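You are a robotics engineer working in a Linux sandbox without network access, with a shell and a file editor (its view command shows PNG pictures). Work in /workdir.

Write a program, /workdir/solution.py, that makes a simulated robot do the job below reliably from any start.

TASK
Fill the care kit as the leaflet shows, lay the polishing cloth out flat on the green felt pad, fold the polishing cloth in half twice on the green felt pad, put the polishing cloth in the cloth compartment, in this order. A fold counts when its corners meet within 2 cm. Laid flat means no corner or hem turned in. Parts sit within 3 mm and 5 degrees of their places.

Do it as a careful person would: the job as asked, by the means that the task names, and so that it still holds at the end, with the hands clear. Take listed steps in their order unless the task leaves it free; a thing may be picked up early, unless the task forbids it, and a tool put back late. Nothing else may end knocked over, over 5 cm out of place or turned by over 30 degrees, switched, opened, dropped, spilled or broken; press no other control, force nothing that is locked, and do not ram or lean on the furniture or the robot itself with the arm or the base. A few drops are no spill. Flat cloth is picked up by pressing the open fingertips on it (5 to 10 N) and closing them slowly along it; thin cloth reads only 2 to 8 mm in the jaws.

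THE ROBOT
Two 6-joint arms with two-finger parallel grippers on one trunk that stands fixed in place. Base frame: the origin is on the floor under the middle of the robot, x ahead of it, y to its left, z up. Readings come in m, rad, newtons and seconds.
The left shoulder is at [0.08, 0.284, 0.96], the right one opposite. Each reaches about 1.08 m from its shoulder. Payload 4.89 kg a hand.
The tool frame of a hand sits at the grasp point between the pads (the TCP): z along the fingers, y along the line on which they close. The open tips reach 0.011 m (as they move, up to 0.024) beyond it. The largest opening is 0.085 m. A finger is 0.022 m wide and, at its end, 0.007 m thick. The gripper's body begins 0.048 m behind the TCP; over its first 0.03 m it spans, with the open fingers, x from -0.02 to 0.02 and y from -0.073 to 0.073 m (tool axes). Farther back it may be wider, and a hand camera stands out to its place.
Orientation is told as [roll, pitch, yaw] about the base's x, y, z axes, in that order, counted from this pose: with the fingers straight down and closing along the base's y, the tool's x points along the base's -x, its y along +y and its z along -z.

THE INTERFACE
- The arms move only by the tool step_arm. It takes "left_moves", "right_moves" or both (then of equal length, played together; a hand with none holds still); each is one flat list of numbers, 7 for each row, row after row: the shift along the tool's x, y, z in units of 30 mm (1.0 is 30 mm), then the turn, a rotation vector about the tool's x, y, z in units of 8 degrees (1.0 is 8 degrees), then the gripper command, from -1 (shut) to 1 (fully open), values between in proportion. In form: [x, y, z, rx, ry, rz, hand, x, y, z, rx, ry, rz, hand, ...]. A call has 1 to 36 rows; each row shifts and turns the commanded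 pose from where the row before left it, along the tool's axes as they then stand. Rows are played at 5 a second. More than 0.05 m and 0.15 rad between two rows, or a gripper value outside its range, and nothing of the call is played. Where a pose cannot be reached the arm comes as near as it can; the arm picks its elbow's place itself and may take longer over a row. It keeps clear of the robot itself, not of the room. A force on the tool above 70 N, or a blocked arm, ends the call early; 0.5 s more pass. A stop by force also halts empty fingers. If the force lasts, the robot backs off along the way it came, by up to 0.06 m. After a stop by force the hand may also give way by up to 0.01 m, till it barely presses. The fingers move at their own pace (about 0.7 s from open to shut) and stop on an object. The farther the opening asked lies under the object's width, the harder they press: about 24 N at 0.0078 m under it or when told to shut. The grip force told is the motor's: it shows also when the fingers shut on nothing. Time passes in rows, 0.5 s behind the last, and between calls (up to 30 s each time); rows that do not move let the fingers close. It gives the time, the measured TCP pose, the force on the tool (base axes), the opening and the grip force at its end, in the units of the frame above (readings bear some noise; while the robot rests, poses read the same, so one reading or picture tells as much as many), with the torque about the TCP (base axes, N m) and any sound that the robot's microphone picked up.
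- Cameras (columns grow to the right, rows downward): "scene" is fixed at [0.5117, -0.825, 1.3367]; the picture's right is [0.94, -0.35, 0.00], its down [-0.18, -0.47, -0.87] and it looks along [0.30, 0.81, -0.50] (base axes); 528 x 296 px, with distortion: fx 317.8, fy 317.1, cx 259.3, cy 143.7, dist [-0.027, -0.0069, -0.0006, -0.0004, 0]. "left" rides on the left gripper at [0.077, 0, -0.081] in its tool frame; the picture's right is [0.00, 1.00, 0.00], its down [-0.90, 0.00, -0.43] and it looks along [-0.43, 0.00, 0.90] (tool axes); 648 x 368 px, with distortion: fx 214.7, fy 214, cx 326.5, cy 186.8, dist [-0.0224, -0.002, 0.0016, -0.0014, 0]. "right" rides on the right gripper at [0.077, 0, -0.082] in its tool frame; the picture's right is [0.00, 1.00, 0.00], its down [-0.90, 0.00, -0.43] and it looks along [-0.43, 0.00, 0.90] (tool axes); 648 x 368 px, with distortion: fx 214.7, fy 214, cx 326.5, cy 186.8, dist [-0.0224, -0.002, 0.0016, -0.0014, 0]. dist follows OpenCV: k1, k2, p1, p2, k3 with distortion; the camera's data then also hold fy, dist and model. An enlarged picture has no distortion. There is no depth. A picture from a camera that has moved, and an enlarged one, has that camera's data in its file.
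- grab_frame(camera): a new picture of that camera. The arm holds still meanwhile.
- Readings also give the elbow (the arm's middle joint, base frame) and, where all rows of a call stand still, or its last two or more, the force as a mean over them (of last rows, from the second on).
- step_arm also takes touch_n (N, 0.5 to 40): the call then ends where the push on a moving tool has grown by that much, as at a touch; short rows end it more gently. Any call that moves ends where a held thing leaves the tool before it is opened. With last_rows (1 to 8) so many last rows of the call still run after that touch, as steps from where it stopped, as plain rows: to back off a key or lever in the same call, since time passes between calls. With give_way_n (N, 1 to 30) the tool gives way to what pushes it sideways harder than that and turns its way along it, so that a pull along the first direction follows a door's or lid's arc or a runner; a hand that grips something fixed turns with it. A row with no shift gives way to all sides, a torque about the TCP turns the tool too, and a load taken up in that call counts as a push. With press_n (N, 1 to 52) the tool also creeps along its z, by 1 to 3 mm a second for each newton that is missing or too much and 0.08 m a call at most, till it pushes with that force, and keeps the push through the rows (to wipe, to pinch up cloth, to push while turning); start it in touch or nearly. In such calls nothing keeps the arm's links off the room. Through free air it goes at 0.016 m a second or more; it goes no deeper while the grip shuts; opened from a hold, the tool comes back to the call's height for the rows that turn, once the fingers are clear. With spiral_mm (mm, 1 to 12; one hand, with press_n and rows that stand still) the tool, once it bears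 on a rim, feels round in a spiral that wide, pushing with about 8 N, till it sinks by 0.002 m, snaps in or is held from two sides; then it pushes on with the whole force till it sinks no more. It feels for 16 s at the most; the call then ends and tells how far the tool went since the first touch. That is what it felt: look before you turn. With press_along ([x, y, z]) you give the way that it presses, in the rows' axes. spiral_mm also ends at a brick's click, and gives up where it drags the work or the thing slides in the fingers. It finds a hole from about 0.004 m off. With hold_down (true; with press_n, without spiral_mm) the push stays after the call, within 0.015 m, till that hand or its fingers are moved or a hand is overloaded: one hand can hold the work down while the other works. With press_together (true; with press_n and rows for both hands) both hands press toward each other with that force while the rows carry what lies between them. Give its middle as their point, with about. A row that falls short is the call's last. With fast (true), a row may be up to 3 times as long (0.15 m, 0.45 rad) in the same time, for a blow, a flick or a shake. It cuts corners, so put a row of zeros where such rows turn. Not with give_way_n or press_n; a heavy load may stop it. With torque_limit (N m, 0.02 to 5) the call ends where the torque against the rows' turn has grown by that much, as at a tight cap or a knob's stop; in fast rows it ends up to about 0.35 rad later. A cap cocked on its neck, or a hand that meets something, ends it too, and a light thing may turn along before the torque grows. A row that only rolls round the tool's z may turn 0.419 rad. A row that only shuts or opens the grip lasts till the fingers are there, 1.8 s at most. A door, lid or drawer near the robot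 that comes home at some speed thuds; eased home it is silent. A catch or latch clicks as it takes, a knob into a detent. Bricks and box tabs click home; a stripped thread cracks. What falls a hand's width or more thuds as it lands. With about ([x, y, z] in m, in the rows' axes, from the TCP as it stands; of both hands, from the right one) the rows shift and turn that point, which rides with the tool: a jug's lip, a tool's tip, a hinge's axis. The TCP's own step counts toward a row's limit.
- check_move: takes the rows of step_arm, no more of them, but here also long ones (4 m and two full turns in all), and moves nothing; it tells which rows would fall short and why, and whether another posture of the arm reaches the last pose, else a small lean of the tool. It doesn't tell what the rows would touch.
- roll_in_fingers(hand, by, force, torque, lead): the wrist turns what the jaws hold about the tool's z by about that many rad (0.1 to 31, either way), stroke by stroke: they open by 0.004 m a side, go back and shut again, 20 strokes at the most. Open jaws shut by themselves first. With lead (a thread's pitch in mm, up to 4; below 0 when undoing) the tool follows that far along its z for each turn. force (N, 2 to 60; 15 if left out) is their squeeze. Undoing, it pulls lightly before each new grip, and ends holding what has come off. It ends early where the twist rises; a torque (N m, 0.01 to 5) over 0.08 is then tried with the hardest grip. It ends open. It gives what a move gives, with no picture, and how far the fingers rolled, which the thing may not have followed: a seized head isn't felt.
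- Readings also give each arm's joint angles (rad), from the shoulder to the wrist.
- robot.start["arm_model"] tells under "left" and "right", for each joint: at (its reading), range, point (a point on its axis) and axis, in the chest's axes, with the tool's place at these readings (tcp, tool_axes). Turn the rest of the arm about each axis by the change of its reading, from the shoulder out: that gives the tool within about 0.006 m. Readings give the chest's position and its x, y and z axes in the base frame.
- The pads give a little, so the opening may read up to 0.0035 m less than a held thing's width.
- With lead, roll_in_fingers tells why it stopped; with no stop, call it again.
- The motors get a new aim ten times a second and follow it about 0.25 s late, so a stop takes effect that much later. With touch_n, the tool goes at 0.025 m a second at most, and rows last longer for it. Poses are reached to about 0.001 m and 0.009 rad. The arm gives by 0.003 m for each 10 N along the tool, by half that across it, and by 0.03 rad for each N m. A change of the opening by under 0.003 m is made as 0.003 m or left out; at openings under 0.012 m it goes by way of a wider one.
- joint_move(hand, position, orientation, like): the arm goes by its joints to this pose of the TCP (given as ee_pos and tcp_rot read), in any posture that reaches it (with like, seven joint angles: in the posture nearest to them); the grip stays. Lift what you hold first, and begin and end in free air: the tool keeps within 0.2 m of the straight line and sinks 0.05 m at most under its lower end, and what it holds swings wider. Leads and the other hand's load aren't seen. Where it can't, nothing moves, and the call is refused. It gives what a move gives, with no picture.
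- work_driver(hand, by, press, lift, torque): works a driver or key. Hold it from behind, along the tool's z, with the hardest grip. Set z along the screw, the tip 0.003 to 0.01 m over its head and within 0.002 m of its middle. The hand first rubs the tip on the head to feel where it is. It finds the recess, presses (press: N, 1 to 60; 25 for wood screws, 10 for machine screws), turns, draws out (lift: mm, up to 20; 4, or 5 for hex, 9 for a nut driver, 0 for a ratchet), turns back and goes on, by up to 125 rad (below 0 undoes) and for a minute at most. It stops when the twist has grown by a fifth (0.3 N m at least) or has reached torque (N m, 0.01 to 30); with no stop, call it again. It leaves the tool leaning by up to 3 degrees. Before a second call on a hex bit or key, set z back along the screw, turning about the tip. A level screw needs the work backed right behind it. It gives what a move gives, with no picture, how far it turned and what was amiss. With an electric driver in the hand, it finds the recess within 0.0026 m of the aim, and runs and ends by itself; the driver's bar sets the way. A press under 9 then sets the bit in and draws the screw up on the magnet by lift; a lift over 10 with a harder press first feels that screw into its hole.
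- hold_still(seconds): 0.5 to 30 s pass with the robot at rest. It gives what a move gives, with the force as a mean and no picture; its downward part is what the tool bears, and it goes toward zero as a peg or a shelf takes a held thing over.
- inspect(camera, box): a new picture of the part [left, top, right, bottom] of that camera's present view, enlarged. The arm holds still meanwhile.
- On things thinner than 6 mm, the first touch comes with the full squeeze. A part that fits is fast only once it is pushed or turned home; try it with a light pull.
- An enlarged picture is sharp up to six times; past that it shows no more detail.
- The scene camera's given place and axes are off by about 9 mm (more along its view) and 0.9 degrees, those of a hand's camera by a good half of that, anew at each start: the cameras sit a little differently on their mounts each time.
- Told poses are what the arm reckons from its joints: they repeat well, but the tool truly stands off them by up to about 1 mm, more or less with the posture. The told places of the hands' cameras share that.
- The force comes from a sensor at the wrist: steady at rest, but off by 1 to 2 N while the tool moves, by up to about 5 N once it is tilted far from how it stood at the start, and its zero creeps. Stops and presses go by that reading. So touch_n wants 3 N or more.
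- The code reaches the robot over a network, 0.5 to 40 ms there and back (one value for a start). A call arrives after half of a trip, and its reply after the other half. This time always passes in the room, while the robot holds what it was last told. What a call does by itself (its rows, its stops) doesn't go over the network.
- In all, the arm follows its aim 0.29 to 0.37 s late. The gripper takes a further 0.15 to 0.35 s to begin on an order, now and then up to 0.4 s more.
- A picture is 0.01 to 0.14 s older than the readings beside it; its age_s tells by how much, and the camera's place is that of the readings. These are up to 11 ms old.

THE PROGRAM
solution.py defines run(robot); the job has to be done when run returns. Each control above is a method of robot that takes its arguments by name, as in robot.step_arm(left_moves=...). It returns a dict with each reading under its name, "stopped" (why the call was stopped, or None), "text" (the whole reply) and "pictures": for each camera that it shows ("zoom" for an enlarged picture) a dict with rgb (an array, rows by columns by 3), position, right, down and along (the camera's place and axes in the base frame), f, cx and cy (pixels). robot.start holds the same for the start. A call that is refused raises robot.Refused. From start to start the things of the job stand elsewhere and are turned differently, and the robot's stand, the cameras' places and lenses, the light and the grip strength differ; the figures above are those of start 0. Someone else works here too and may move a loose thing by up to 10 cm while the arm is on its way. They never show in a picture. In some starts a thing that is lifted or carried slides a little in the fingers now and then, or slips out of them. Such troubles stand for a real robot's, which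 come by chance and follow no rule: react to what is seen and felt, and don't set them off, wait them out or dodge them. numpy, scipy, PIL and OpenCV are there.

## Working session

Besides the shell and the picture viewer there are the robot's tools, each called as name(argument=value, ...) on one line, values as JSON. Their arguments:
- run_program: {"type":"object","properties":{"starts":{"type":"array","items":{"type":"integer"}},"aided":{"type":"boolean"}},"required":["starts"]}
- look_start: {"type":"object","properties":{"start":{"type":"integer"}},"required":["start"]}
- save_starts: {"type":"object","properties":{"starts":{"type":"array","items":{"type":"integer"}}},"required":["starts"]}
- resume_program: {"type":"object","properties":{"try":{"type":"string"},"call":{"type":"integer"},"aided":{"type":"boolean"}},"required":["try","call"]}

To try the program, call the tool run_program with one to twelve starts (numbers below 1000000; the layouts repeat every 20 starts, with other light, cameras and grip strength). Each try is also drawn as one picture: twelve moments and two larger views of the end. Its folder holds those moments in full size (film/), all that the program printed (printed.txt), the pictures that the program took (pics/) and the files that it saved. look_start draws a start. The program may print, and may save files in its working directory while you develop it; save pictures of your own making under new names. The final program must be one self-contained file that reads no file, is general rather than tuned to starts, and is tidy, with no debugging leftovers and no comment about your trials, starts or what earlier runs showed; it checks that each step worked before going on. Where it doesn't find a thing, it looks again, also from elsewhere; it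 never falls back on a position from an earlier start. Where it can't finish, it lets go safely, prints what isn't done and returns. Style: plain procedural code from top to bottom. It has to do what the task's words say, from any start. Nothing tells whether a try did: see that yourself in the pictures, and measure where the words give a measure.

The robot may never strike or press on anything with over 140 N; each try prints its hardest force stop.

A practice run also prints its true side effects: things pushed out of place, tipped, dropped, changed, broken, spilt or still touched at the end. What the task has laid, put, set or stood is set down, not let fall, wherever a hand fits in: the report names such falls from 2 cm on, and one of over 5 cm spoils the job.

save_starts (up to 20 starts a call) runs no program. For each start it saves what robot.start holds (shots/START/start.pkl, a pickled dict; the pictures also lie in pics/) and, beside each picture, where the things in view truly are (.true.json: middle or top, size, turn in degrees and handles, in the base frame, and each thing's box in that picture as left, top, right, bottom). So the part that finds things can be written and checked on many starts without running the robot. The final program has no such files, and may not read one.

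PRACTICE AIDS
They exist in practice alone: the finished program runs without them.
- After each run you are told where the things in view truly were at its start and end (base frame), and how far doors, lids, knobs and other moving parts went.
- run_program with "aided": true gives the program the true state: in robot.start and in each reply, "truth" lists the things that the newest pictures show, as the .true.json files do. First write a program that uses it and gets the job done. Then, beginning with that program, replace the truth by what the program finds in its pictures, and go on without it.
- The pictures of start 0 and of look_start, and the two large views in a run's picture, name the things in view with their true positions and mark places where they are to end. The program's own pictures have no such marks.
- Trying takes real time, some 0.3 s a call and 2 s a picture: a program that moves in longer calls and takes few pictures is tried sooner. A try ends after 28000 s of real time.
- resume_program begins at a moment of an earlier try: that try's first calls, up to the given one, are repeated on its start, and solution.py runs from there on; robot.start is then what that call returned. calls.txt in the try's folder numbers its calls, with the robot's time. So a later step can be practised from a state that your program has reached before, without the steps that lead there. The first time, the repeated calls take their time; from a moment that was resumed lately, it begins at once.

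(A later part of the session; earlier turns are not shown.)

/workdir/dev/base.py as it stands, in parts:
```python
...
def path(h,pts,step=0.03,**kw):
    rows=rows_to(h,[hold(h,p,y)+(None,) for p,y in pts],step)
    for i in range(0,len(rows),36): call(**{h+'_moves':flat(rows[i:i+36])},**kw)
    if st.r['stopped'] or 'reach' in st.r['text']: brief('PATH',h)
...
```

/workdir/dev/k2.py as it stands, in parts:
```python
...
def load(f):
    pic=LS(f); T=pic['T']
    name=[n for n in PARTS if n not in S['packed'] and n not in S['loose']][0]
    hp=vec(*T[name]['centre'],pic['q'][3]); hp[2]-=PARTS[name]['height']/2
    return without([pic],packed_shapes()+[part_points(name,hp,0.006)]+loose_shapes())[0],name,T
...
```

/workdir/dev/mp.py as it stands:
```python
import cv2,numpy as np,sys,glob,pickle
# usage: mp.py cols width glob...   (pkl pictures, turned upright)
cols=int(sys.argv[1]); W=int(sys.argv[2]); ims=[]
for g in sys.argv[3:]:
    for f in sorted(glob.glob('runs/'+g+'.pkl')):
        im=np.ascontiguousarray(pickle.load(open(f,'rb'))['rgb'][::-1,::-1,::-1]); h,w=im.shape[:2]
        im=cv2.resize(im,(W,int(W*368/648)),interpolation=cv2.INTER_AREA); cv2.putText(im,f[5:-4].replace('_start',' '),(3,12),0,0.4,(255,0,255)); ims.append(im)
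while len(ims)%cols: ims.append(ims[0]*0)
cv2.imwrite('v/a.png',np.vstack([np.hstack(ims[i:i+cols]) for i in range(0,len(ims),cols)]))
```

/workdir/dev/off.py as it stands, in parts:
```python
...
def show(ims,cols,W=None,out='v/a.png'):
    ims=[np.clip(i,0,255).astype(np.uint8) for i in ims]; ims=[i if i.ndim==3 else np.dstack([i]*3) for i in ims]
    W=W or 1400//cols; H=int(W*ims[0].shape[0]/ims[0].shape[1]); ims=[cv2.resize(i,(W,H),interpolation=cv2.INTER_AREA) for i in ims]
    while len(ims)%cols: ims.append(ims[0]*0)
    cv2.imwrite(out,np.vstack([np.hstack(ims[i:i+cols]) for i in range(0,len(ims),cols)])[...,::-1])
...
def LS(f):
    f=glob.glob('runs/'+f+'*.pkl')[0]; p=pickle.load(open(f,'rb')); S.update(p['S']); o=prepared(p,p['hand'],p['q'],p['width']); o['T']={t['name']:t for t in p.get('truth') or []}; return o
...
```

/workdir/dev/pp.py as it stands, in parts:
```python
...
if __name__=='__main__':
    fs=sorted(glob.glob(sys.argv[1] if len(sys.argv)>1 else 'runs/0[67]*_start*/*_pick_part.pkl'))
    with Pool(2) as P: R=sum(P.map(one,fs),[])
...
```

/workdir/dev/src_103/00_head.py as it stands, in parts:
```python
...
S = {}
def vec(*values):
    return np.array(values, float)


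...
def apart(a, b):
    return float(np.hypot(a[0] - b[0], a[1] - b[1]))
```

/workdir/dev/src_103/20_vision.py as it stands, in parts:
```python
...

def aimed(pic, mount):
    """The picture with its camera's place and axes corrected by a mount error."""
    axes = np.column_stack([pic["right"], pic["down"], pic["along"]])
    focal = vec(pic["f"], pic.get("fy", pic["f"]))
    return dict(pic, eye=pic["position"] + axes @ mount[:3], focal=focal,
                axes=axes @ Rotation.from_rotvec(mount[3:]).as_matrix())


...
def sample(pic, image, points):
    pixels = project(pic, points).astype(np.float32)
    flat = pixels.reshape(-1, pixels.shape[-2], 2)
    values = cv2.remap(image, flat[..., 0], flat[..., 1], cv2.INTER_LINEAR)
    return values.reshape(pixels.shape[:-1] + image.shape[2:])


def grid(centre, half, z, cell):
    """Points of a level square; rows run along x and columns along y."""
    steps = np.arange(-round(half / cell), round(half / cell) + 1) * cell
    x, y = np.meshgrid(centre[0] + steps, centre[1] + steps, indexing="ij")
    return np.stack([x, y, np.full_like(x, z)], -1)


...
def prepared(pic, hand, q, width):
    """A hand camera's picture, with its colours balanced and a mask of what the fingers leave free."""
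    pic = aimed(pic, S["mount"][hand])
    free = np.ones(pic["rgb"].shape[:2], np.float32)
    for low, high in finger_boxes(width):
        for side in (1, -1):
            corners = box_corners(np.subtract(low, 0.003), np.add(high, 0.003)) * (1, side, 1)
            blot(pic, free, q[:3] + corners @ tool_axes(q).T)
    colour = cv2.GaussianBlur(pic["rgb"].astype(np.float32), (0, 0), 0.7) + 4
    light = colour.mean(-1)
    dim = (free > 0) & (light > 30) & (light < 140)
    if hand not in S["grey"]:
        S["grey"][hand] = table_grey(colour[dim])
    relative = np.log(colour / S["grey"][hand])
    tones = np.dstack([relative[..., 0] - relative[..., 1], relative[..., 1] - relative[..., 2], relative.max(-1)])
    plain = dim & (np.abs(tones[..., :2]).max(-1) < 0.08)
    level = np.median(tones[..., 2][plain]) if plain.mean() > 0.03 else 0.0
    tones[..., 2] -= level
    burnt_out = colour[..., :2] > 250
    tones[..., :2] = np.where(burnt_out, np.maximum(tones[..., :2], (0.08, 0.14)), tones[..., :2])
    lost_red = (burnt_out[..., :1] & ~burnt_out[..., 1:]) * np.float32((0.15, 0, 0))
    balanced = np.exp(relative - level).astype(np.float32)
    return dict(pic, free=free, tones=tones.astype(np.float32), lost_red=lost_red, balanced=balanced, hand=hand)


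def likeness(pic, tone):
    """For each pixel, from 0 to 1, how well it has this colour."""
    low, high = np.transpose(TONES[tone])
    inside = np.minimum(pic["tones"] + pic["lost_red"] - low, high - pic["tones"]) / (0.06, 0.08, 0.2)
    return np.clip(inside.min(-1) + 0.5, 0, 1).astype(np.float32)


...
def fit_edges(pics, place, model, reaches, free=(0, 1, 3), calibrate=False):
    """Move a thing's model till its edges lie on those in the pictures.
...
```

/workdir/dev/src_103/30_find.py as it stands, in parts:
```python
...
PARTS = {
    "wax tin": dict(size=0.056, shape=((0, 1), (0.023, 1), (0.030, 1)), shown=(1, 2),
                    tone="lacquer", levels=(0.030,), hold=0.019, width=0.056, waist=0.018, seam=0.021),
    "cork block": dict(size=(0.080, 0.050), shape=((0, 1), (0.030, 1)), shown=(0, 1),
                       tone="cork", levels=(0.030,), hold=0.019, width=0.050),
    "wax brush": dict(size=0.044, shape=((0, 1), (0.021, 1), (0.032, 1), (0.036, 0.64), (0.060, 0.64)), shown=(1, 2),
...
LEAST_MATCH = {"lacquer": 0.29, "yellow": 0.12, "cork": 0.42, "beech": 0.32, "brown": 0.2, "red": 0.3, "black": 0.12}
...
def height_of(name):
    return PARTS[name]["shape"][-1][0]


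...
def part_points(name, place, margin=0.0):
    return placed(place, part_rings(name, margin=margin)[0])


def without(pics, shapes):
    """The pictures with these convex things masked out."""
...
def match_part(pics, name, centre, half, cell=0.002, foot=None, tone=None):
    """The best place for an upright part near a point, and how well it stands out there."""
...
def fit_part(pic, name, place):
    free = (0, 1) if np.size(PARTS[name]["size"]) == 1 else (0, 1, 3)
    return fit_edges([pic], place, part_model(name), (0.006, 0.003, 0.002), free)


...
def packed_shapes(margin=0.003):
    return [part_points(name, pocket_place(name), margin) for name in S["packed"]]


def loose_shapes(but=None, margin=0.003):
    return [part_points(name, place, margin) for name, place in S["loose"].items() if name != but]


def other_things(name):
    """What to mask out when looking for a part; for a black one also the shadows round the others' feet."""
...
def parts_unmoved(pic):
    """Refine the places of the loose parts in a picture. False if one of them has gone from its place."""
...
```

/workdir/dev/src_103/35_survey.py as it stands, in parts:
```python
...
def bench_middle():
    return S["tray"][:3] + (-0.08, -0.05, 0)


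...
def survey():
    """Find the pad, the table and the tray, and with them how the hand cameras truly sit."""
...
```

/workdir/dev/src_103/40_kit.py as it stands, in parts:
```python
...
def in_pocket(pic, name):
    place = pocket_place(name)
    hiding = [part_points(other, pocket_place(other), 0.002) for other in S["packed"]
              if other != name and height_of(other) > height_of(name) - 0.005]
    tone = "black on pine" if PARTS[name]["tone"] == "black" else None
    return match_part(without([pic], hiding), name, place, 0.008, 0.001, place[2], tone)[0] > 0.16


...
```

```bash
cd /workdir; grep -n "spot" runs/103_start311/log.txt runs/103_start307/log.txt runs/103_start314/log.txt runs/103_start130/log.txt| cut -c1-200 | head -20; ls runs/103_start311/*overview.pkl | head -6; sed -n '/#36 /,/#58 /p' runs/103_start139/log.txt | cut -c1-170; python3 dev/mp.py 3 480 '103_start311/00[9]*' '103_start311/01[0-1]*' '103_start307/009*' '103_start307/01[0-1]*' '103_start139/02[0-2]*'
```

```text
runs/103_start311/log.txt:29:   spot {'wax brush': 1, 'oil bottle': 1, 'red wax stick': 3, 'yellow wax stick': 2, 'black wax stick': 6}
runs/103_start311/log.txt:38:   spot {'oil bottle': 1, 'red wax stick': 4, 'yellow wax stick': 3, 'black wax stick': 4}
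runs/103_start311/log.txt:56:   spot {'oil bottle': 2, 'red wax stick': 3, 'yellow wax stick': 3}
runs/103_start311/log.txt:74:   spot {'oil bottle': 2, 'red wax stick': 1, 'yellow wax stick': 2, 'black wax stick': 6}
runs/103_start311/log.txt:92:   spot {'oil bottle': 4, 'red wax stick': 2, 'yellow wax stick': 3}
runs/103_start311/log.txt:110:   spot {'oil bottle': 1, 'red wax stick': 1, 'yellow wax stick': 2, 'black wax stick': 2}
runs/103_start311/log.txt:128:   spot {'oil bottle': 1, 'red wax stick': 1, 'yellow wax stick': 4}
runs/103_start307/log.txt:29:   spot {'cork block': 2, 'wax tin': 1, 'wax brush': 1, 'oil bottle': 6, 'red wax stick': 1, 'yellow wax stick': 2, 'black wax stick': 4}
runs/103_start307/log.txt:41:   spot {'cork block': 3, 'wax tin': 3, 'wax brush': 1, 'oil bottle': 5, 'red wax stick': 1, 'yellow wax stick': 3, 'black wax stick': 4}
runs/103_start307/log.txt:115:   spot {'oil bottle': 4, 'red wax stick': 1, 'yellow wax stick': 2, 'black wax stick': 5}
runs/103_start314/log.txt:29:   spot {'cork block': 1, 'wax tin': 2, 'wax brush': 2, 'oil bottle': 4, 'yellow wax stick': 1, 'black wax stick': 4}
runs/103_start314/log.txt:104:   spot {'red wax stick': 3, 'yellow wax stick': 2, 'black wax stick': 3}
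runs/103_start130/log.txt:29:   spot {'cork block': 2, 'wax tin': 3, 'wax brush': 2, 'oil bottle': 2, 'red wax stick': 1, 'yellow wax stick': 0, 'black wax stick': 1}
runs/103_start130/log.txt:96:   spot {'oil bottle': 2, 'red wax stick': 1, 'yellow wax stick': 2, 'black wax stick': 1}
runs/103_start130/log.txt:121:   spot {'oil bottle': 0, 'red wax stick': 3, 'yellow wax stick': 2, 'black wax stick': 1}
runs/103_start311/009_overview.pkl
runs/103_start311/010_overview.pkl
runs/103_start311/011_overview.pkl
runs/103_start311/013_overview.pkl
runs/103_start311/014_overview.pkl
runs/103_start311/015_overview.pkl
#36 t=61.3 pack_part/pick_part r q=[0.7471, -0.1523, 0.857, -0.422, -0.0035, -0.0028] F=[0.9, 0.1, -0.6] w=0.0699  
#37 PIC 014_pick_part right
   fit cork block [0.7478, -0.1535, 0.739, -0.4316] 0.86 err [-0.2, -1.5] [0.748, -0.152, 0.755]
#38 t=62.7 pack_part/pick_part r q=[0.7479, -0.1536, 0.7777, -0.429, 0.0005, -0.0013] F=[-0.3, 0.0, 0.3] w=0.0699  
#39 t=64.4 pack_part/pick_part r q=[0.7482, -0.1539, 0.7627, -0.431, 0.0031, 0.0019] F=[0.2, 0.3, 2.0] w=0.0699 stopped in row 5 (right hand): the force on the tool chang
#40 t=65.7 find_and_pack/rise r q=[0.7481, -0.1537, 0.8566, -0.429, 0.0027, -0.0012] F=[0.3, 0.0, -0.1] w=0.0699  
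#41 t=67.3 find_and_pack/sight_tray r q=[0.7624, -0.2222, 0.979, -0.0041, -0.099, 0.0034] F=[-0.2, -0.1, 0.0] w=0.0699  
#42 PIC 015_sight_tray right
   ! sight_tray [0.912, -0.2228, 0.739, -0.0042]
#43 t=69.3 find_and_pack/overview r q=[0.7624, -0.1426, 0.9585, 0.0002, -0.206, -0.002] F=[-0.2, 0.5, -0.2] w=0.0  
#44 PIC 016_overview right
#45 t=70.9 find_and_pack/overview r q=[0.7624, -0.3031, 0.9591, -0.0005, -0.199, 0.005] F=[-0.3, 0.1, 0.2] w=0.0  
#46 PIC 017_overview right
#47 t=73.3 find_and_pack/overview r q=[0.7617, -0.4616, 0.9595, -0.0015, -0.197, -0.0046] F=[-0.7, -0.1, 0.0] w=0.0  
#48 PIC 018_overview right
   spot {'cork block': 3, 'wax brush': 2, 'oil bottle': 2, 'red wax stick': 2, 'yellow wax stick': 4, 'black wax stick': 1}
   plan {'turn': 0.0, 'along': 0.022, 'width': 0.05, 'lean': 0.0, 'end': 0.0, 'start': -0.419, 'open': 0.07, 'room': 0.002}
#49 t=78.4 pack_part/pick_part r q=[0.7459, -0.113, 0.8582, -0.419, -0.0018, 0.0008] F=[-0.4, 0.3, 0.2] w=0.0705  
#50 PIC 019_pick_part right
   fit cork block [0.7266, -0.101, 0.739, -0.3943] 1.0 err [1.6, -1.0] [0.725, -0.1, 0.755]
#51 t=80.9 pack_part/pick_part r q=[0.7467, -0.1086, 0.7774, -0.393, 0.0045, 0.0003] F=[-0.1, -0.3, -0.3] w=0.0705  
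#52 t=82.5 pack_part/pick_part r q=[0.7469, -0.1097, 0.7547, -0.393, -0.0027, 0.0065] F=[0.1, 0.0, 0.0] w=0.0705  
#53 t=84.9 pick_part/set_grip r q=[0.747, -0.1099, 0.7548, -0.393, -0.0035, 0.0047] F=[0.1, -0.3, -0.2] w=0.0501  
#54 t=86.5 carry_part/<genexpr> r q=[0.7471, -0.1093, 0.8322, -0.393, -0.0035, 0.0047] F=[-0.1, -0.3, -0.5] w=0.0501  
#55 t=88.8 carry_part/<genexpr> r q=[0.8992, -0.2861, 0.8319, -0.016, -0.002, -0.002] F=[-0.4, -0.2, -0.1] w=0.016 stopped in row 8 (right hand): the held thing left the 
#56 t=89.8 carry_part/<genexpr> r q=[0.8991, -0.2861, 0.837, -0.016, -0.0, -0.002] F=[-0.1, -0.1, -0.4] w=0.0  
#57 t=91.7 pack_part/set_grip r q=[0.8991, -0.286, 0.8369, -0.016, -0.0, -0.002] F=[-0.6, -0.1, -0.4] w=0.0549  
#58 t=92.5 find_and_pack/rise r q=[0.8988, -0.2861, 0.8567, -0.016, -0.0, -0.002] F=[-0.4, 0.3, -0.5] w=0.0549  
```

View /workdir/v/a.png

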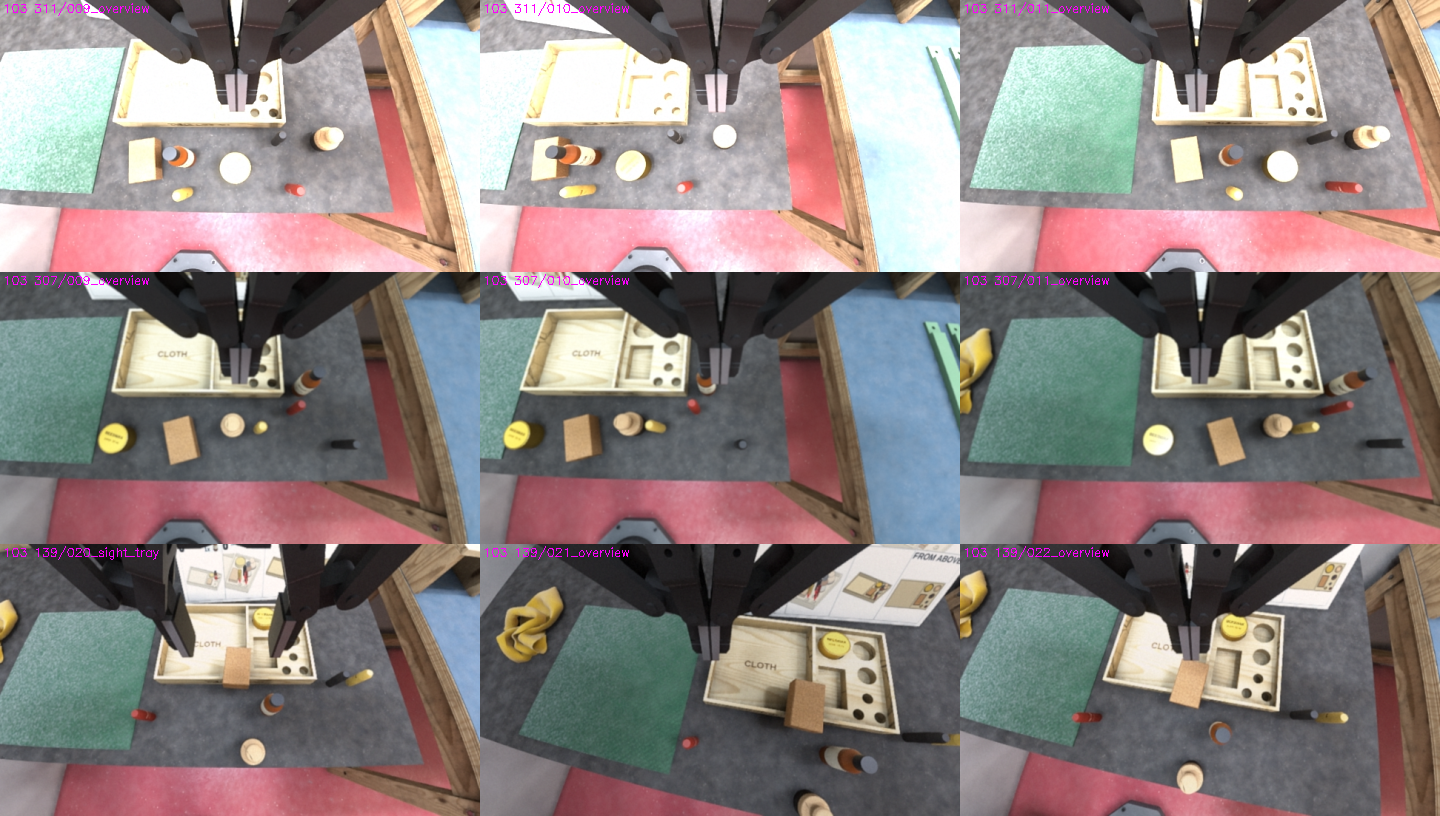

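```bash
cd /workdir; cat > /tmp/g.py <<'E'
import glob,pickle,numpy as np
out={}
for f in sorted(glob.glob('runs/*/survey.state')):
    s=pickle.load(open(f,'rb')); out[int(f.split('start')[1].split('/')[0])]=(round(s['grey']['left'].mean()),round(s['grey']['right'].mean()))
print(len(out),sorted(out.items(),key=lambda x:-x[1][1]))
print(sorted(v[0] for v in out.values()))
E
python3 /tmp/g.py; sed -n '/#24 /,/#33 /p' runs/103_start307/log.txt | cut -c1-150; ls dev/*.py
```

```text
60 [(311, (87, 125)), (45, (82, 119)), (135, (80, 115)), (142, (83, 113)), (68, (89, 111)), (83, (88, 109)), (134, (86, 109)), (62, (96, 108)), (69, (89, 107)), (127, (104, 106)), (144, (98, 106)), (105, (78, 104)), (71, (86, 101)), (123, (88, 100)), (314, (76, 100)), (42, (86, 99)), (136, (79, 99)), (101, (98, 98)), (43, (87, 97)), (109, (95, 97)), (70, (84, 96)), (11, (96, 95)), (121, (99, 95)), (133, (82, 95)), (305, (74, 95)), (46, (100, 94)), (65, (83, 93)), (66, (83, 93)), (67, (88, 93)), (130, (79, 93)), (145, (83, 92)), (300, (87, 92)), (51, (93, 91)), (122, (87, 91)), (41, (77, 90)), (104, (77, 90)), (106, (80, 90)), (120, (108, 90)), (139, (96, 90)), (48, (94, 89)), (143, (79, 89)), (14, (77, 88)), (49, (96, 88)), (63, (87, 88)), (64, (75, 88)), (128, (76, 87)), (316, (78, 87)), (40, (59, 86)), (303, (78, 86)), (3, (69, 84)), (112, (79, 84)), (309, (74, 84)), (111, (75, 82)), (102, (84, 81)), (44, (83, 80)), (80, (76, 80)), (307, (85, 80)), (312, (88, 80)), (61, (80, 78)), (60, (78, 76))]
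[59, 69, 74, 74, 75, 75, 76, 76, 76, 77, 77, 77, 78, 78, 78, 78, 79, 79, 79, 79, 80, 80, 80, 82, 82, 83, 83, 83, 83, 83, 84, 84, 85, 86, 86, 86, 87, 87, 87, 87, 87, 88, 88, 88, 88, 89, 89, 93, 94, 95, 96, 96, 96, 96, 98, 98, 99, 100, 104, 108]
#24 t=37.0 pack_part/pick_part r q=[0.6696, -0.0642, 0.8568, -0.7, -0.0013, -0.0015] F=[-0.9, 0.7, 0.1] w=0.076  
#25 PIC 012_pick_part right
#26 t=39.0 find_and_pack/sight_tray r q=[0.7117, -0.22, 0.9786, 0.004, -0.101, -0.0004] F=[-0.5, -0.1, -0.2] w=0.076  
#27 PIC 013_sight_tray right
#28 t=41.0 find_and_pack/overview r q=[0.7108, -0.3, 0.9596, -0.005, -0.201, 0.001] F=[-0.5, 0.4, 0.0] w=0.0  
#29 PIC 014_overview right
#30 t=43.4 find_and_pack/overview r q=[0.7107, -0.1404, 0.9596, 0.0037, -0.199, 0.0022] F=[-0.4, -0.3, 0.2] w=0.0  
#31 PIC 015_overview right
#32 t=46.4 find_and_pack/overview r q=[0.7114, -0.458, 0.9601, 0.0022, -0.202, -0.0024] F=[-0.6, 0.3, 0.1] w=0.0  
#33 PIC 016_overview right
dev/base.py
dev/d1.py
dev/dbg.py
dev/e1.py
dev/e10.py
dev/e11.py
dev/e12.py
dev/e13.py
dev/e14.py
dev/e15.py
dev/e16.py
dev/e17.py
dev/e18.py
dev/e19.py
dev/e2.py
dev/e20.py
dev/e21.py
dev/e22.py
dev/e23.py
dev/e3.py
dev/e4.py
dev/e5.py
dev/e6.py
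dev/e7.py
dev/e8.py
dev/e9.py
dev/fold_flip_v1.py
dev/grey.py
dev/hm.py
dev/k1.py
dev/k2.py
dev/k3.py
dev/k4.py
dev/k5.py
dev/k6.py
dev/kin.py
dev/m1.py
dev/m4.py
dev/mm.py
dev/mp.py
dev/off.py
dev/oh.py
dev/ov.py
dev/pk.py
dev/pp.py
dev/r_chk.py
dev/r_cloth.py
dev/r_draws.py
dev/r_f.py
dev/r_full.py
dev/r_kit.py
dev/r_p.py
dev/r_spread.py
dev/r_stow.py
dev/r_w.py
dev/r_x.py
dev/st.py
dev/sv.py
dev/t1.py
dev/t10.py
dev/t11.py
dev/t2.py
dev/t3.py
dev/t4.py
dev/t5.py
dev/t6.py
dev/t7.py
dev/t7b.py
dev/t8.py
dev/t9.py
dev/tone.py
dev/tone2.py
dev/tr.py
dev/tt.py
dev/tvs.py
dev/vis.py
```

```bash
cd /workdir; cat dev/ov.py; echo ----; cat dev/pk.py; echo ----; cat dev/tt.py; ls -d runs/*/009_overview.pkl | wc -l; nproc; free -g | head -2
```

```text
exec(open('dev/off.py').read())
from multiprocessing import Pool
def one(d):
    fs=sorted(glob.glob(d+'/*_overview.pkl'))[:2]
    try: pics=[LG(f,int(sys.argv[2]) if len(sys.argv)>2 else None) for f in fs]
    except Exception as e: return d+' '+repr(e)
    T={}; [T.update(p['T']) for p in pics]
    if S.get('end') is None: S['end']=S['tray'][1]-0.45
    c=S['tray'][:3]+(-0.08,-0.05,0); S['loose']={}; out=d[5:]+' '
    for name in sorted(PARTS, key=lambda name: -np.max(PARTS[name]["size"])):
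        m=without(pics, other_things(name)); score,place=match_part(m,name,c,0.45)
        other=match_part(without(m,[part_points(name,vec(*T[name]['centre'][:2],0.74,np.radians(T[name].get('yaw',0))),0.012)]),name,c,0.45)[0] if name in T else -1
        if score>LEAST_MATCH[PARTS[name]['tone']]: S['loose'][name]=place
        out+=f"{name[:5]} {round(apart(place,T[name]['centre'])*1000) if name in T else '?':>3} {score:.2f}/{other:.2f} | "
    return out
if __name__=='__main__':
    ds=[d for d in sorted(glob.glob(sys.argv[1] if len(sys.argv)>1 else 'runs/0[3-9]*_start*')) if glob.glob(d+'/*_overview.pkl')]
    with Pool(2) as P:
        for o in P.imap(one,ds): print(o)
----
# pk.py RUN tag : crops of the picture before each 'STATE tag' in the run's starts
exec(open('dev/off.py').read()); import re
ims=[]
for d in sorted(glob.glob(f'runs/{sys.argv[1]}_start*')):
    log=open(d+'/log.txt').read(); key=sys.argv[2]
    if key not in log: continue
    tag=re.findall(r'PIC (\S+)', log[:log.index(key)])[-1]; p=LS(d[5:]+'/'+tag)
    t=p['T'].get('polishing cloth'); c=vec(*(t['centre'] if t else S['pad'][:3])); half=float(sys.argv[3])
    im=np.clip(tv(p,c,half,c[2]+0.002,half/190),0,255).astype(np.uint8).copy()
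    cv2.putText(im,d[5:]+' '+tag[:3],(4,14),0,0.5,(255,0,255),1); ims.append(im)
show(ims,4,375)
----
exec(open('dev/off.py').read())
import re
rows=[]
for f in sorted(glob.glob('runs/061_*/*pack_part.pkl')+glob.glob('runs/078_*/*pack_part.pkl')+glob.glob('runs/085_*/*pack_part.pkl')):
    pic=LG(f); T=pic['T']
    held=[n for n in PARTS if n not in S['packed'] and n not in S['loose']]
    held=[n for n in held if n in T and T[n]['centre'][2]>0.79]
    if not held or 'care kit tray' not in T: continue
    n=held[0]; c=T[n]['centre']; pl=vec(c[0],c[1],c[2]-height_of(n)/2,S['tray'][3])
    masked=without([pic],packed_shapes()+loose_shapes()+[part_points(n,pl,0.006)])
    place,met=fit_edges(masked,S['tray'],tray_model,(0.008,0.004,0.002))
    off=S['tray']+(0.02,0.03,0,0.05)
    p2,m2=fit_edges(masked,off,tray_model,(0.008,0.004,0.002))
    off=S['tray']+(0.0,0.03,0,0.0)
    p3,m3=fit_edges(masked,off,tray_model,(0.008,0.004,0.002))
    off=S['tray']+(0.03,0.0,0,0.0)
    p4,m4=fit_edges(masked,off,tray_model,(0.008,0.004,0.002))
    rows.append((met,f[5:],n,round(pl[2]-0.74,3),np.round((place-S['tray'])*1000,1),round(m2,2),round(m3,2),round(m4,2)))
rows.sort(key=lambda r:r[0])
for r in rows[:14]: print(r)
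print(len(rows),np.percentile([r[0] for r in rows],[5,25,50]),[max(r[k] for r in rows) for k in (5,6,7)])
for n in PARTS: print(n,np.percentile([r[3] for r in rows if r[2]==n],[0,25,50,75,100]))
59
2
               total        used        free      shared  buff/cache   available
Mem:               3           0           3           0           0           3
```

```bash
cd /workdir; cat > dev/tn.py <<'E'
exec(open('dev/off.py').read())
for d in sys.argv[1:]:
  for k in (9,10,11):
    p=LS(f'{d}/{k:03d}')
    for n in ('wax tin','cork block','wax brush','yellow wax stick'):
        if n not in p['T']: continue
        c=vec(*p['T'][n]['centre']); g=grid(c,{'wax tin':0.018,'cork block':0.016,'wax brush':0.009}.get(n,0.003),0.74+height_of(n),0.001)
        print(d,k,n[:8],np.median(sample(p,p['rgb'],g),(0,1)),np.round(np.median(sample(p,p['tones'],g),(0,1)),2),round(float(sample(p,likeness(p,PARTS[n]['tone']),g).mean()),2))
  print(S['grey'])
E
python3 dev/tn.py 103_start311 103_start307
```

```text
103_start311 9 wax tin [255. 255. 255.] [0.08 0.14 0.78] 0.0
103_start311 9 cork blo [255. 255. 226.] [0.08 0.14 0.74] 0.0
103_start311 9 wax brus [255. 255. 253.] [0.08 0.14 0.77] 0.12
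103_start311 9 yellow w [255. 255. 253.] [0.08 0.14 0.77] 0.0
103_start311 10 wax tin [255. 255. 229.] [0.08 0.14 0.74] 0.0
103_start311 10 cork blo [254. 254. 228.] [0.08 0.14 0.74] 0.0
103_start311 10 wax brus [255. 255. 255.] [0.08 0.14 0.78] 0.12
103_start311 10 yellow w [255. 255. 251.] [0.08 0.14 0.76] 0.0
103_start311 11 wax tin [255. 255. 255.] [0.08 0.14 0.74] 0.0
103_start311 11 cork blo [255. 255. 219.] [0.08 0.14 0.71] 0.0
103_start311 11 wax brus [255. 255. 254.] [0.08 0.14 0.74] 0.12
103_start311 11 yellow w [255. 255. 253.] [0.08 0.14 0.74] 0.0
{'left': array([83.5611, 86.6176, 92.1041], dtype=float32), 'right': array([131.3336, 123.3204, 119.0209], dtype=float32)}
103_start307 9 wax tin [249. 234. 111.] [0.1  0.74 1.05] 1.0
103_start307 9 cork blo [215. 178. 133.] [0.22 0.32 0.91] 1.0
103_start307 9 wax brus [249. 231. 189.] [0.11 0.23 1.05] 1.0
103_start307 9 yellow w [252. 243. 167.] [0.08 0.4  1.07] 0.15
103_start307 10 wax tin [253. 240. 111.] [0.09 0.79 1.03] 1.0
103_start307 10 cork blo [200. 164. 119.] [0.23 0.34 0.81] 1.0
103_start307 10 wax brus [229. 201. 158.] [0.16 0.27 0.94] 0.99
103_start307 10 yellow w [248. 234. 155.] [0.1  0.44 1.01] 0.61
103_start307 11 wax tin [254. 254. 200.] [0.08 0.26 1.03] 0.27
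103_start307 11 cork blo [193. 158. 115.] [0.23 0.35 0.76] 1.0
103_start307 11 wax brus [226. 196. 154.] [0.17 0.27 0.91] 0.97
103_start307 11 yellow w [249. 235. 161.] [0.09 0.4  1.01] 0.14
{'left': array([78.7077, 86.1247, 90.059 ], dtype=float32), 'right': array([77.352 , 80.4199, 83.248 ], dtype=float32)}
```

```bash
cd /workdir; cat >> dev/off.py <<'E'
def LH(f,G=None,gam=1.35):
    p=pickle.load(open(f,'rb')); S.update(p['S']); h=p['hand']
    if G and h in S['grey'] and S['grey'][h].mean()<G-8:
        g=S['grey'][h]; gam=1+(gam-1)*min(1,(G-g.mean())/45); S['grey']=dict(S['grey']); S['grey'][h]=g*G/g.mean()
        p['rgb']=np.clip(S['grey'][h]*((p['rgb']+4.0)/g)**gam-4,0,255).astype(np.uint8)
    o=prepared(p,h,p['q'],p['width']); o['T']={t['name']:t for t in p.get('truth') or []}; return o
E
cat > dev/ov.py <<'E'
exec(open('dev/off.py').read())
from multiprocessing import Pool
G=int(sys.argv[2]) if len(sys.argv)>2 else None
def one(d):
    fs=sorted(glob.glob(d+'/*_overview.pkl'))[:3]
    pics=[LH(f,G) for f in fs]
    T={}; [T.update(p['T']) for p in pics]
    if S.get('end') is None: S['end']=S['tray'][1]-0.45
    c=bench_middle(); S['loose']={}; out={}
    for name in sorted(PARTS, key=lambda name: -np.max(PARTS[name]["size"])):
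        m=without(pics, other_things(name)); score,place=match_part(m,name,c,0.45)
        other=match_part(without(m,[part_points(name,vec(*T[name]['centre'][:2],0.74,np.radians(T[name].get('yaw',0))),0.012)]),name,c,0.45)[0] if name in T else -1
        if score>LEAST_MATCH[PARTS[name]['tone']]: S['loose'][name]=place
        if name in T: out[name]=(round(apart(place,T[name]['centre'])*1000),round(score,2),round(other,2))
    return d,out
if __name__=='__main__':
    ds=[d for g in sys.argv[1].split() for d in sorted(glob.glob(f'runs/{g}_start*')) if len(glob.glob(d+'/*_overview.pkl'))>2]
    with Pool(2) as P: R=P.map(one,ds)
    for n in PARTS:
        a=np.array([o[n] for d,o in R if n in o]); bad=[(d[5:].replace('start',''),)+o[n] for d,o in R if n in o and (o[n][0]>10 or o[n][1]<LEAST_MATCH[PARTS[n]['tone']])]
        print(n,len(a),'score',np.percentile(a[:,1],[0,10,50]),'other',np.percentile(a[:,2],[50,100]),'margin',round((a[:,1]-a[:,2]).min(),2),'BAD',len(bad),bad[:5])
E
time python3 dev/ov.py '095 103'; python3 dev/ov.py '095 103' 125
```

```text
wax tin 24 score [0.18  0.593 0.7  ] other [0.17 0.23] margin 0.0 BAD 1 [('103_311', 97, 0.18, 0.18)]
cork block 24 score [0.02 0.81 0.87] other [0.16 0.2 ] margin 0.0 BAD 1 [('103_311', 353, 0.02, 0.02)]
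wax brush 24 score [0.33  0.523 0.65 ] other [0.09 0.17] margin 0.22 BAD 0 []
oil bottle 24 score [0.34  0.386 0.455] other [0.165 0.23 ] margin 0.15 BAD 0 []
red wax stick 24 score [0.3   0.472 0.68 ] other [0.18 0.23] margin 0.1 BAD 0 []
yellow wax stick 24 score [0.35  0.406 0.49 ] other [0.   0.01] margin 0.35 BAD 0 []
black wax stick 24 score [0.12  0.195 0.305] other [0.06 0.22] margin 0.08 BAD 1 [('103_316', 21, 0.28, 0.06)]
wax tin 24 score [0.17  0.255 0.43 ] other [0.2  0.57] margin 0.0 BAD 5 [('095_120', 140, 0.37, 0.37), ('095_135', 4, 0.24, 0.19), ('103_307', 16, 0.17, 0.15), ('103_311', 97, 0.18, 0.18), ('103_314', 164, 0.42, 0.42)]
cork block 24 score [0.02  0.33  0.445] other [0.415 0.56 ] margin 0.0 BAD 21 [('095_120', 583, 0.5, 0.5), ('095_121', 629, 0.29, 0.29), ('095_128', 588, 0.44, 0.44), ('095_130', 608, 0.52, 0.52), ('095_134', 5, 0.34, 0.15)]
wax brush 24 score [0.31  0.323 0.37 ] other [0.33 0.43] margin 0.0 BAD 8 [('095_121', 96, 0.33, 0.33), ('095_134', 241, 0.37, 0.37), ('095_139', 126, 0.32, 0.32), ('103_121', 100, 0.33, 0.33), ('103_139', 126, 0.32, 0.32)]
oil bottle 24 score [0.4   0.413 0.47 ] other [0.295 0.45 ] margin 0.01 BAD 0 []
red wax stick 24 score [0.31  0.411 0.635] other [0.175 0.23 ] margin 0.11 BAD 0 []
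yellow wax stick 24 score [0.25 0.37 0.42] other [0.025 0.19 ] margin 0.15 BAD 0 []
black wax stick 24 score [0.12  0.198 0.355] other [0.085 0.25 ] margin 0.08 BAD 0 []
real	0m52.226s
user	1m25.681s
sys	0m16.173s
```

```bash
cd /workdir; python3 - <<'E'
s=open('src/20_vision.py').read()
s=s.replace('''    return dict(pic, free=free, tones=tones.astype(np.float32), lost_red=lost_red, balanced=balanced, hand=hand)
''','''    return dict(pic, free=free, tones=tones.astype(np.float32), lost_red=lost_red, glare=burnt_out.all(-1),
                balanced=balanced, hand=hand)
''')
s=s.replace('''    return np.clip(inside.min(-1) + 0.5, 0, 1).astype(np.float32)
''','''    return np.clip(inside.min(-1) + 0.5, 0.85 * pic["glare"] * (tone in PALE), 1).astype(np.float32)
''')
s=s.replace('''

def aimed(''','''
# The colours that may be behind a patch that is burnt out to white.
PALE = ("beech", "cork", "lacquer")


def aimed(''',1)
open('src/20_vision.py','w').write(s)
s=open('dev/ov.py').read()
s=s.replace("    if S.get('end') is None: S['end']=S['tray'][1]-0.45\n","    S['end']=pickle.load(open(sorted(glob.glob(d+'/*.pkl'))[-1],'rb'))['S']['end']\n")
open('dev/ov.py','w').write(s)
E
python3 dev/ov.py '095 103'; python3 dev/ov.py '095 103' 125
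```

```text
wax tin 24 score [0.6   0.626 0.81 ] other [0.2  0.41] margin 0.37 BAD 0 []
cork block 24 score [0.69  0.819 0.87 ] other [0.18 0.48] margin 0.21 BAD 0 []
wax brush 24 score [0.52  0.543 0.65 ] other [0.085 0.36 ] margin 0.23 BAD 0 []
oil bottle 24 score [0.34  0.38  0.455] other [0.165 0.23 ] margin 0.15 BAD 0 []
red wax stick 24 score [0.3   0.472 0.68 ] other [0.105 0.19 ] margin 0.18 BAD 0 []
yellow wax stick 24 score [0.35  0.406 0.49 ] other [0. 0.] margin 0.35 BAD 0 []
black wax stick 24 score [0.12  0.195 0.305] other [0.06 0.22] margin 0.08 BAD 1 [('103_316', 21, 0.28, 0.06)]
wax tin 24 score [0.74  0.773 0.82 ] other [0.43 0.51] margin 0.23 BAD 0 []
cork block 24 score [0.69 0.71 0.76] other [0.45 0.5 ] margin 0.21 BAD 0 []
wax brush 24 score [0.54 0.57 0.65] other [0.23 0.41] margin 0.22 BAD 0 []
oil bottle 24 score [0.38  0.392 0.48 ] other [0.295 0.36 ] margin 0.02 BAD 0 []
red wax stick 24 score [0.31  0.411 0.635] other [0.12 0.22] margin 0.18 BAD 0 []
yellow wax stick 24 score [0.25 0.37 0.42] other [0.02 0.03] margin 0.22 BAD 0 []
black wax stick 24 score [0.12  0.207 0.355] other [0.07 0.28] margin 0.08 BAD 1 [('103_316', 21, 0.29, 0.07)]
```

```bash
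cd /workdir; cat > dev/kb.py <<'E'
exec(open('dev/off.py').read())
from multiprocessing import Pool
G=int(sys.argv[2]) if len(sys.argv)>2 else None
def one(d):
    out=[]; tag=d[5:].replace('start','')
    for f in sorted(glob.glob(d+'/*_pick_part.pkl')):
        p=LH(f,G); T=p['T']; n=next(m for m in PARTS if m not in S['packed']); S['loose']=dict(S['loose'])
        if n not in T or n not in S['loose'] or any(m in T and apart(T[m]['centre'],S['loose'][m])>0.025 for m in S['loose']): continue
        ok=parts_unmoved(p); pl,met=fit_part(without([p],loose_shapes(but=n))[0],n,S['loose'][n])
        out.append(('pick',tag+'/'+os.path.basename(f)[:3],n,ok,round(float(met),2),round(apart(pl,T[n]['centre'])*1000,1)))
    for f in sorted(glob.glob(d+'/*_pack_part.pkl')):
        p=LH(f,G); T=p['T']; n=next(m for m in PARTS if m not in S['packed'])
        if n not in T or 'care kit tray' not in T: continue
        c=T[n]['centre']; pl=vec(c[0],c[1],c[2]-height_of(n)/2,S['tray'][3])
        place,met=fit_edges(without([p],packed_shapes()+loose_shapes()+[part_points(n,pl,0.006)]),S['tray'],tray_model,(0.008,0.004,0.002))
        out.append(('tray',tag+'/'+os.path.basename(f)[:3],n,True,round(float(met),2),round(apart(place,T['care kit tray']['centre'])*1000,1)))
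    for f in sorted(glob.glob(d+'/*_look_down.pkl')):
        p=LH(f,G)
        if p['hand']!='right' or len(S['packed'])<7: continue
        place,met=fit_edges(without([p],packed_shapes()),S['tray'],tray_model,(0.008,0.004,0.002)); S['tray']=place
        out.append(('view',tag+'/'+os.path.basename(f)[:3],'full',True,round(float(met),2),round(apart(place,p['T']['care kit tray']['centre'])*1000,1) if 'care kit tray' in p['T'] else 0))
        if p['q'][1]<S['tray'][1]: out+=[('in',tag+'/'+os.path.basename(f)[:3],n,bool(in_pocket(p,n)),1,0) for n in PARTS]
    return out
if __name__=='__main__':
    ds=[d for g in sys.argv[1].split() for d in sorted(glob.glob(f'runs/{g}_start*'))]
    with Pool(2) as P: R=sum(P.map(one,ds),[])
    for kind,least in (('pick',0.55),('tray',0.6),('view',0.6),('in',0)):
        for n in (list(PARTS) if kind in('pick','in') else [None]):
            r=[x for x in R if x[0]==kind and n in (None,x[2])]; bad=[x[1:2]+x[3:] for x in r if not x[3] or x[4]<least or x[5]>3]
            print(kind,n,len(r),*(['met',np.percentile([x[4] for x in r],[0,10,50]),'err',np.percentile([x[5] for x in r],[50,90,100])] if kind!='in' else []),'BAD',len(bad),bad[:4])
E
time python3 dev/kb.py '095 103'; python3 dev/kb.py '095 103' 125
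```

```text
pick wax tin 27 met [0.42 0.73 0.8 ] err [1.2  1.64 6.9 ] BAD 3 [('095_130/022', True, 0.42, 5.7), ('095_130/027', True, 0.55, 6.9), ('103_307/012', False, 0.83, 0.4)]
pick cork block 23 met [0.74  0.802 0.88 ] err [1.1  1.66 2.  ] BAD 0 []
pick wax brush 20 met [0.79 0.79 0.84] err [0.95 1.61 1.9 ] BAD 0 []
pick oil bottle 25 met [0.83  0.844 0.88 ] err [1.2 1.6 1.7] BAD 1 [('103_130/018', False, 0.87, 1.1)]
pick red wax stick 23 met [1. 1. 1.] err [0.9  1.82 2.2 ] BAD 0 []
pick yellow wax stick 21 met [0.94 0.96 0.99] err [1.  1.8 2. ] BAD 0 []
pick black wax stick 24 met [0.63  0.73  0.885] err [1.1  1.87 2.1 ] BAD 0 []
tray None 147 met [0.86  0.916 0.96 ] err [1.  1.9 2.7] BAD 0 []
view None 58 met [0.96 0.97 0.98] err [1.  1.6 2.1] BAD 0 []
in wax tin 20 BAD 0 []
in cork block 20 BAD 0 []
in wax brush 20 BAD 0 []
in oil bottle 20 BAD 0 []
in red wax stick 20 BAD 0 []
in yellow wax stick 20 BAD 0 []
in black wax stick 20 BAD 0 []
pick wax tin 27 met [0.45 0.73 0.84] err [1.3 1.9 6.5] BAD 3 [('095_130/022', True, 0.53, 5.8), ('095_130/027', True, 0.45, 6.5), ('103_307/012', False, 1.0, 0.6)]
pick cork block 23 met [0.75  0.792 0.86 ] err [1.1 1.6 1.7] BAD 1 [('103_312/014', False, 0.77, 1.6)]
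pick wax brush 20 met [0.59 0.71 0.82] err [0.95 1.71 2.1 ] BAD 0 []
pick oil bottle 25 met [0.71 0.76 0.85] err [1.2 1.6 1.7] BAD 0 []
pick red wax stick 23 met [0.99 1.   1.  ] err [0.9  1.74 2.2 ] BAD 0 []
pick yellow wax stick 21 met [0.35 0.63 0.95] err [ 1.2  2.  15. ] BAD 1 [('103_316/022', True, 0.35, 15.0)]
pick black wax stick 24 met [0.36  0.653 0.895] err [1.1  1.94 9.8 ] BAD 2 [('095_121/025', True, 0.48, 1.4), ('103_121/025', True, 0.36, 9.8)]
tray None 147 met [0.43  0.736 0.92 ] err [1.   1.94 7.3 ] BAD 5 [('095_128/023', True, 0.59, 2.7), ('095_136/023', True, 0.43, 7.3), ('103_130/035', True, 0.53, 0.3), ('103_303/023', True, 0.57, 1.2)]
view None 58 met [0.64  0.887 0.97 ] err [1.  1.6 2.2] BAD 0 []
in wax tin 20 BAD 0 []
in cork block 20 BAD 0 []
in wax brush 20 BAD 0 []
in oil bottle 20 BAD 0 []
in red wax stick 20 BAD 0 []
in yellow wax stick 20 BAD 0 []
in black wax stick 20 BAD 0 []
real	0m34.380s
user	1m1.942s
sys	0m1.154s
```

```bash
cd /workdir; cat > /tmp/e.py <<'E'
exec(open('dev/off.py').read())
ims=[]
for f in ('095_start136/023','103_start130/035','103_start121/025','103_start316/022'):
    for G in (None,125):
        p=LH(glob.glob('runs/'+f+'*.pkl')[0],G); ims.append(cv2.resize(p['rgb'][::-1,::-1].copy(),(360,300)))
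    print(f,p['hand'],S['grey']['right'],np.median(p['balanced']))
show(ims,4,360)
E
python3 /tmp/e.py
```

```text
095_start136/023 right [118.4781 124.7537 131.7683] 1.0553129
103_start130/035 right [125.9804 125.0518 123.9678] 1.1194514
103_start121/025 right [119.6058 124.2553 131.1389] 1.0567775
103_start316/022 right [108.0964 124.9862 141.9174] 1.0686843
```

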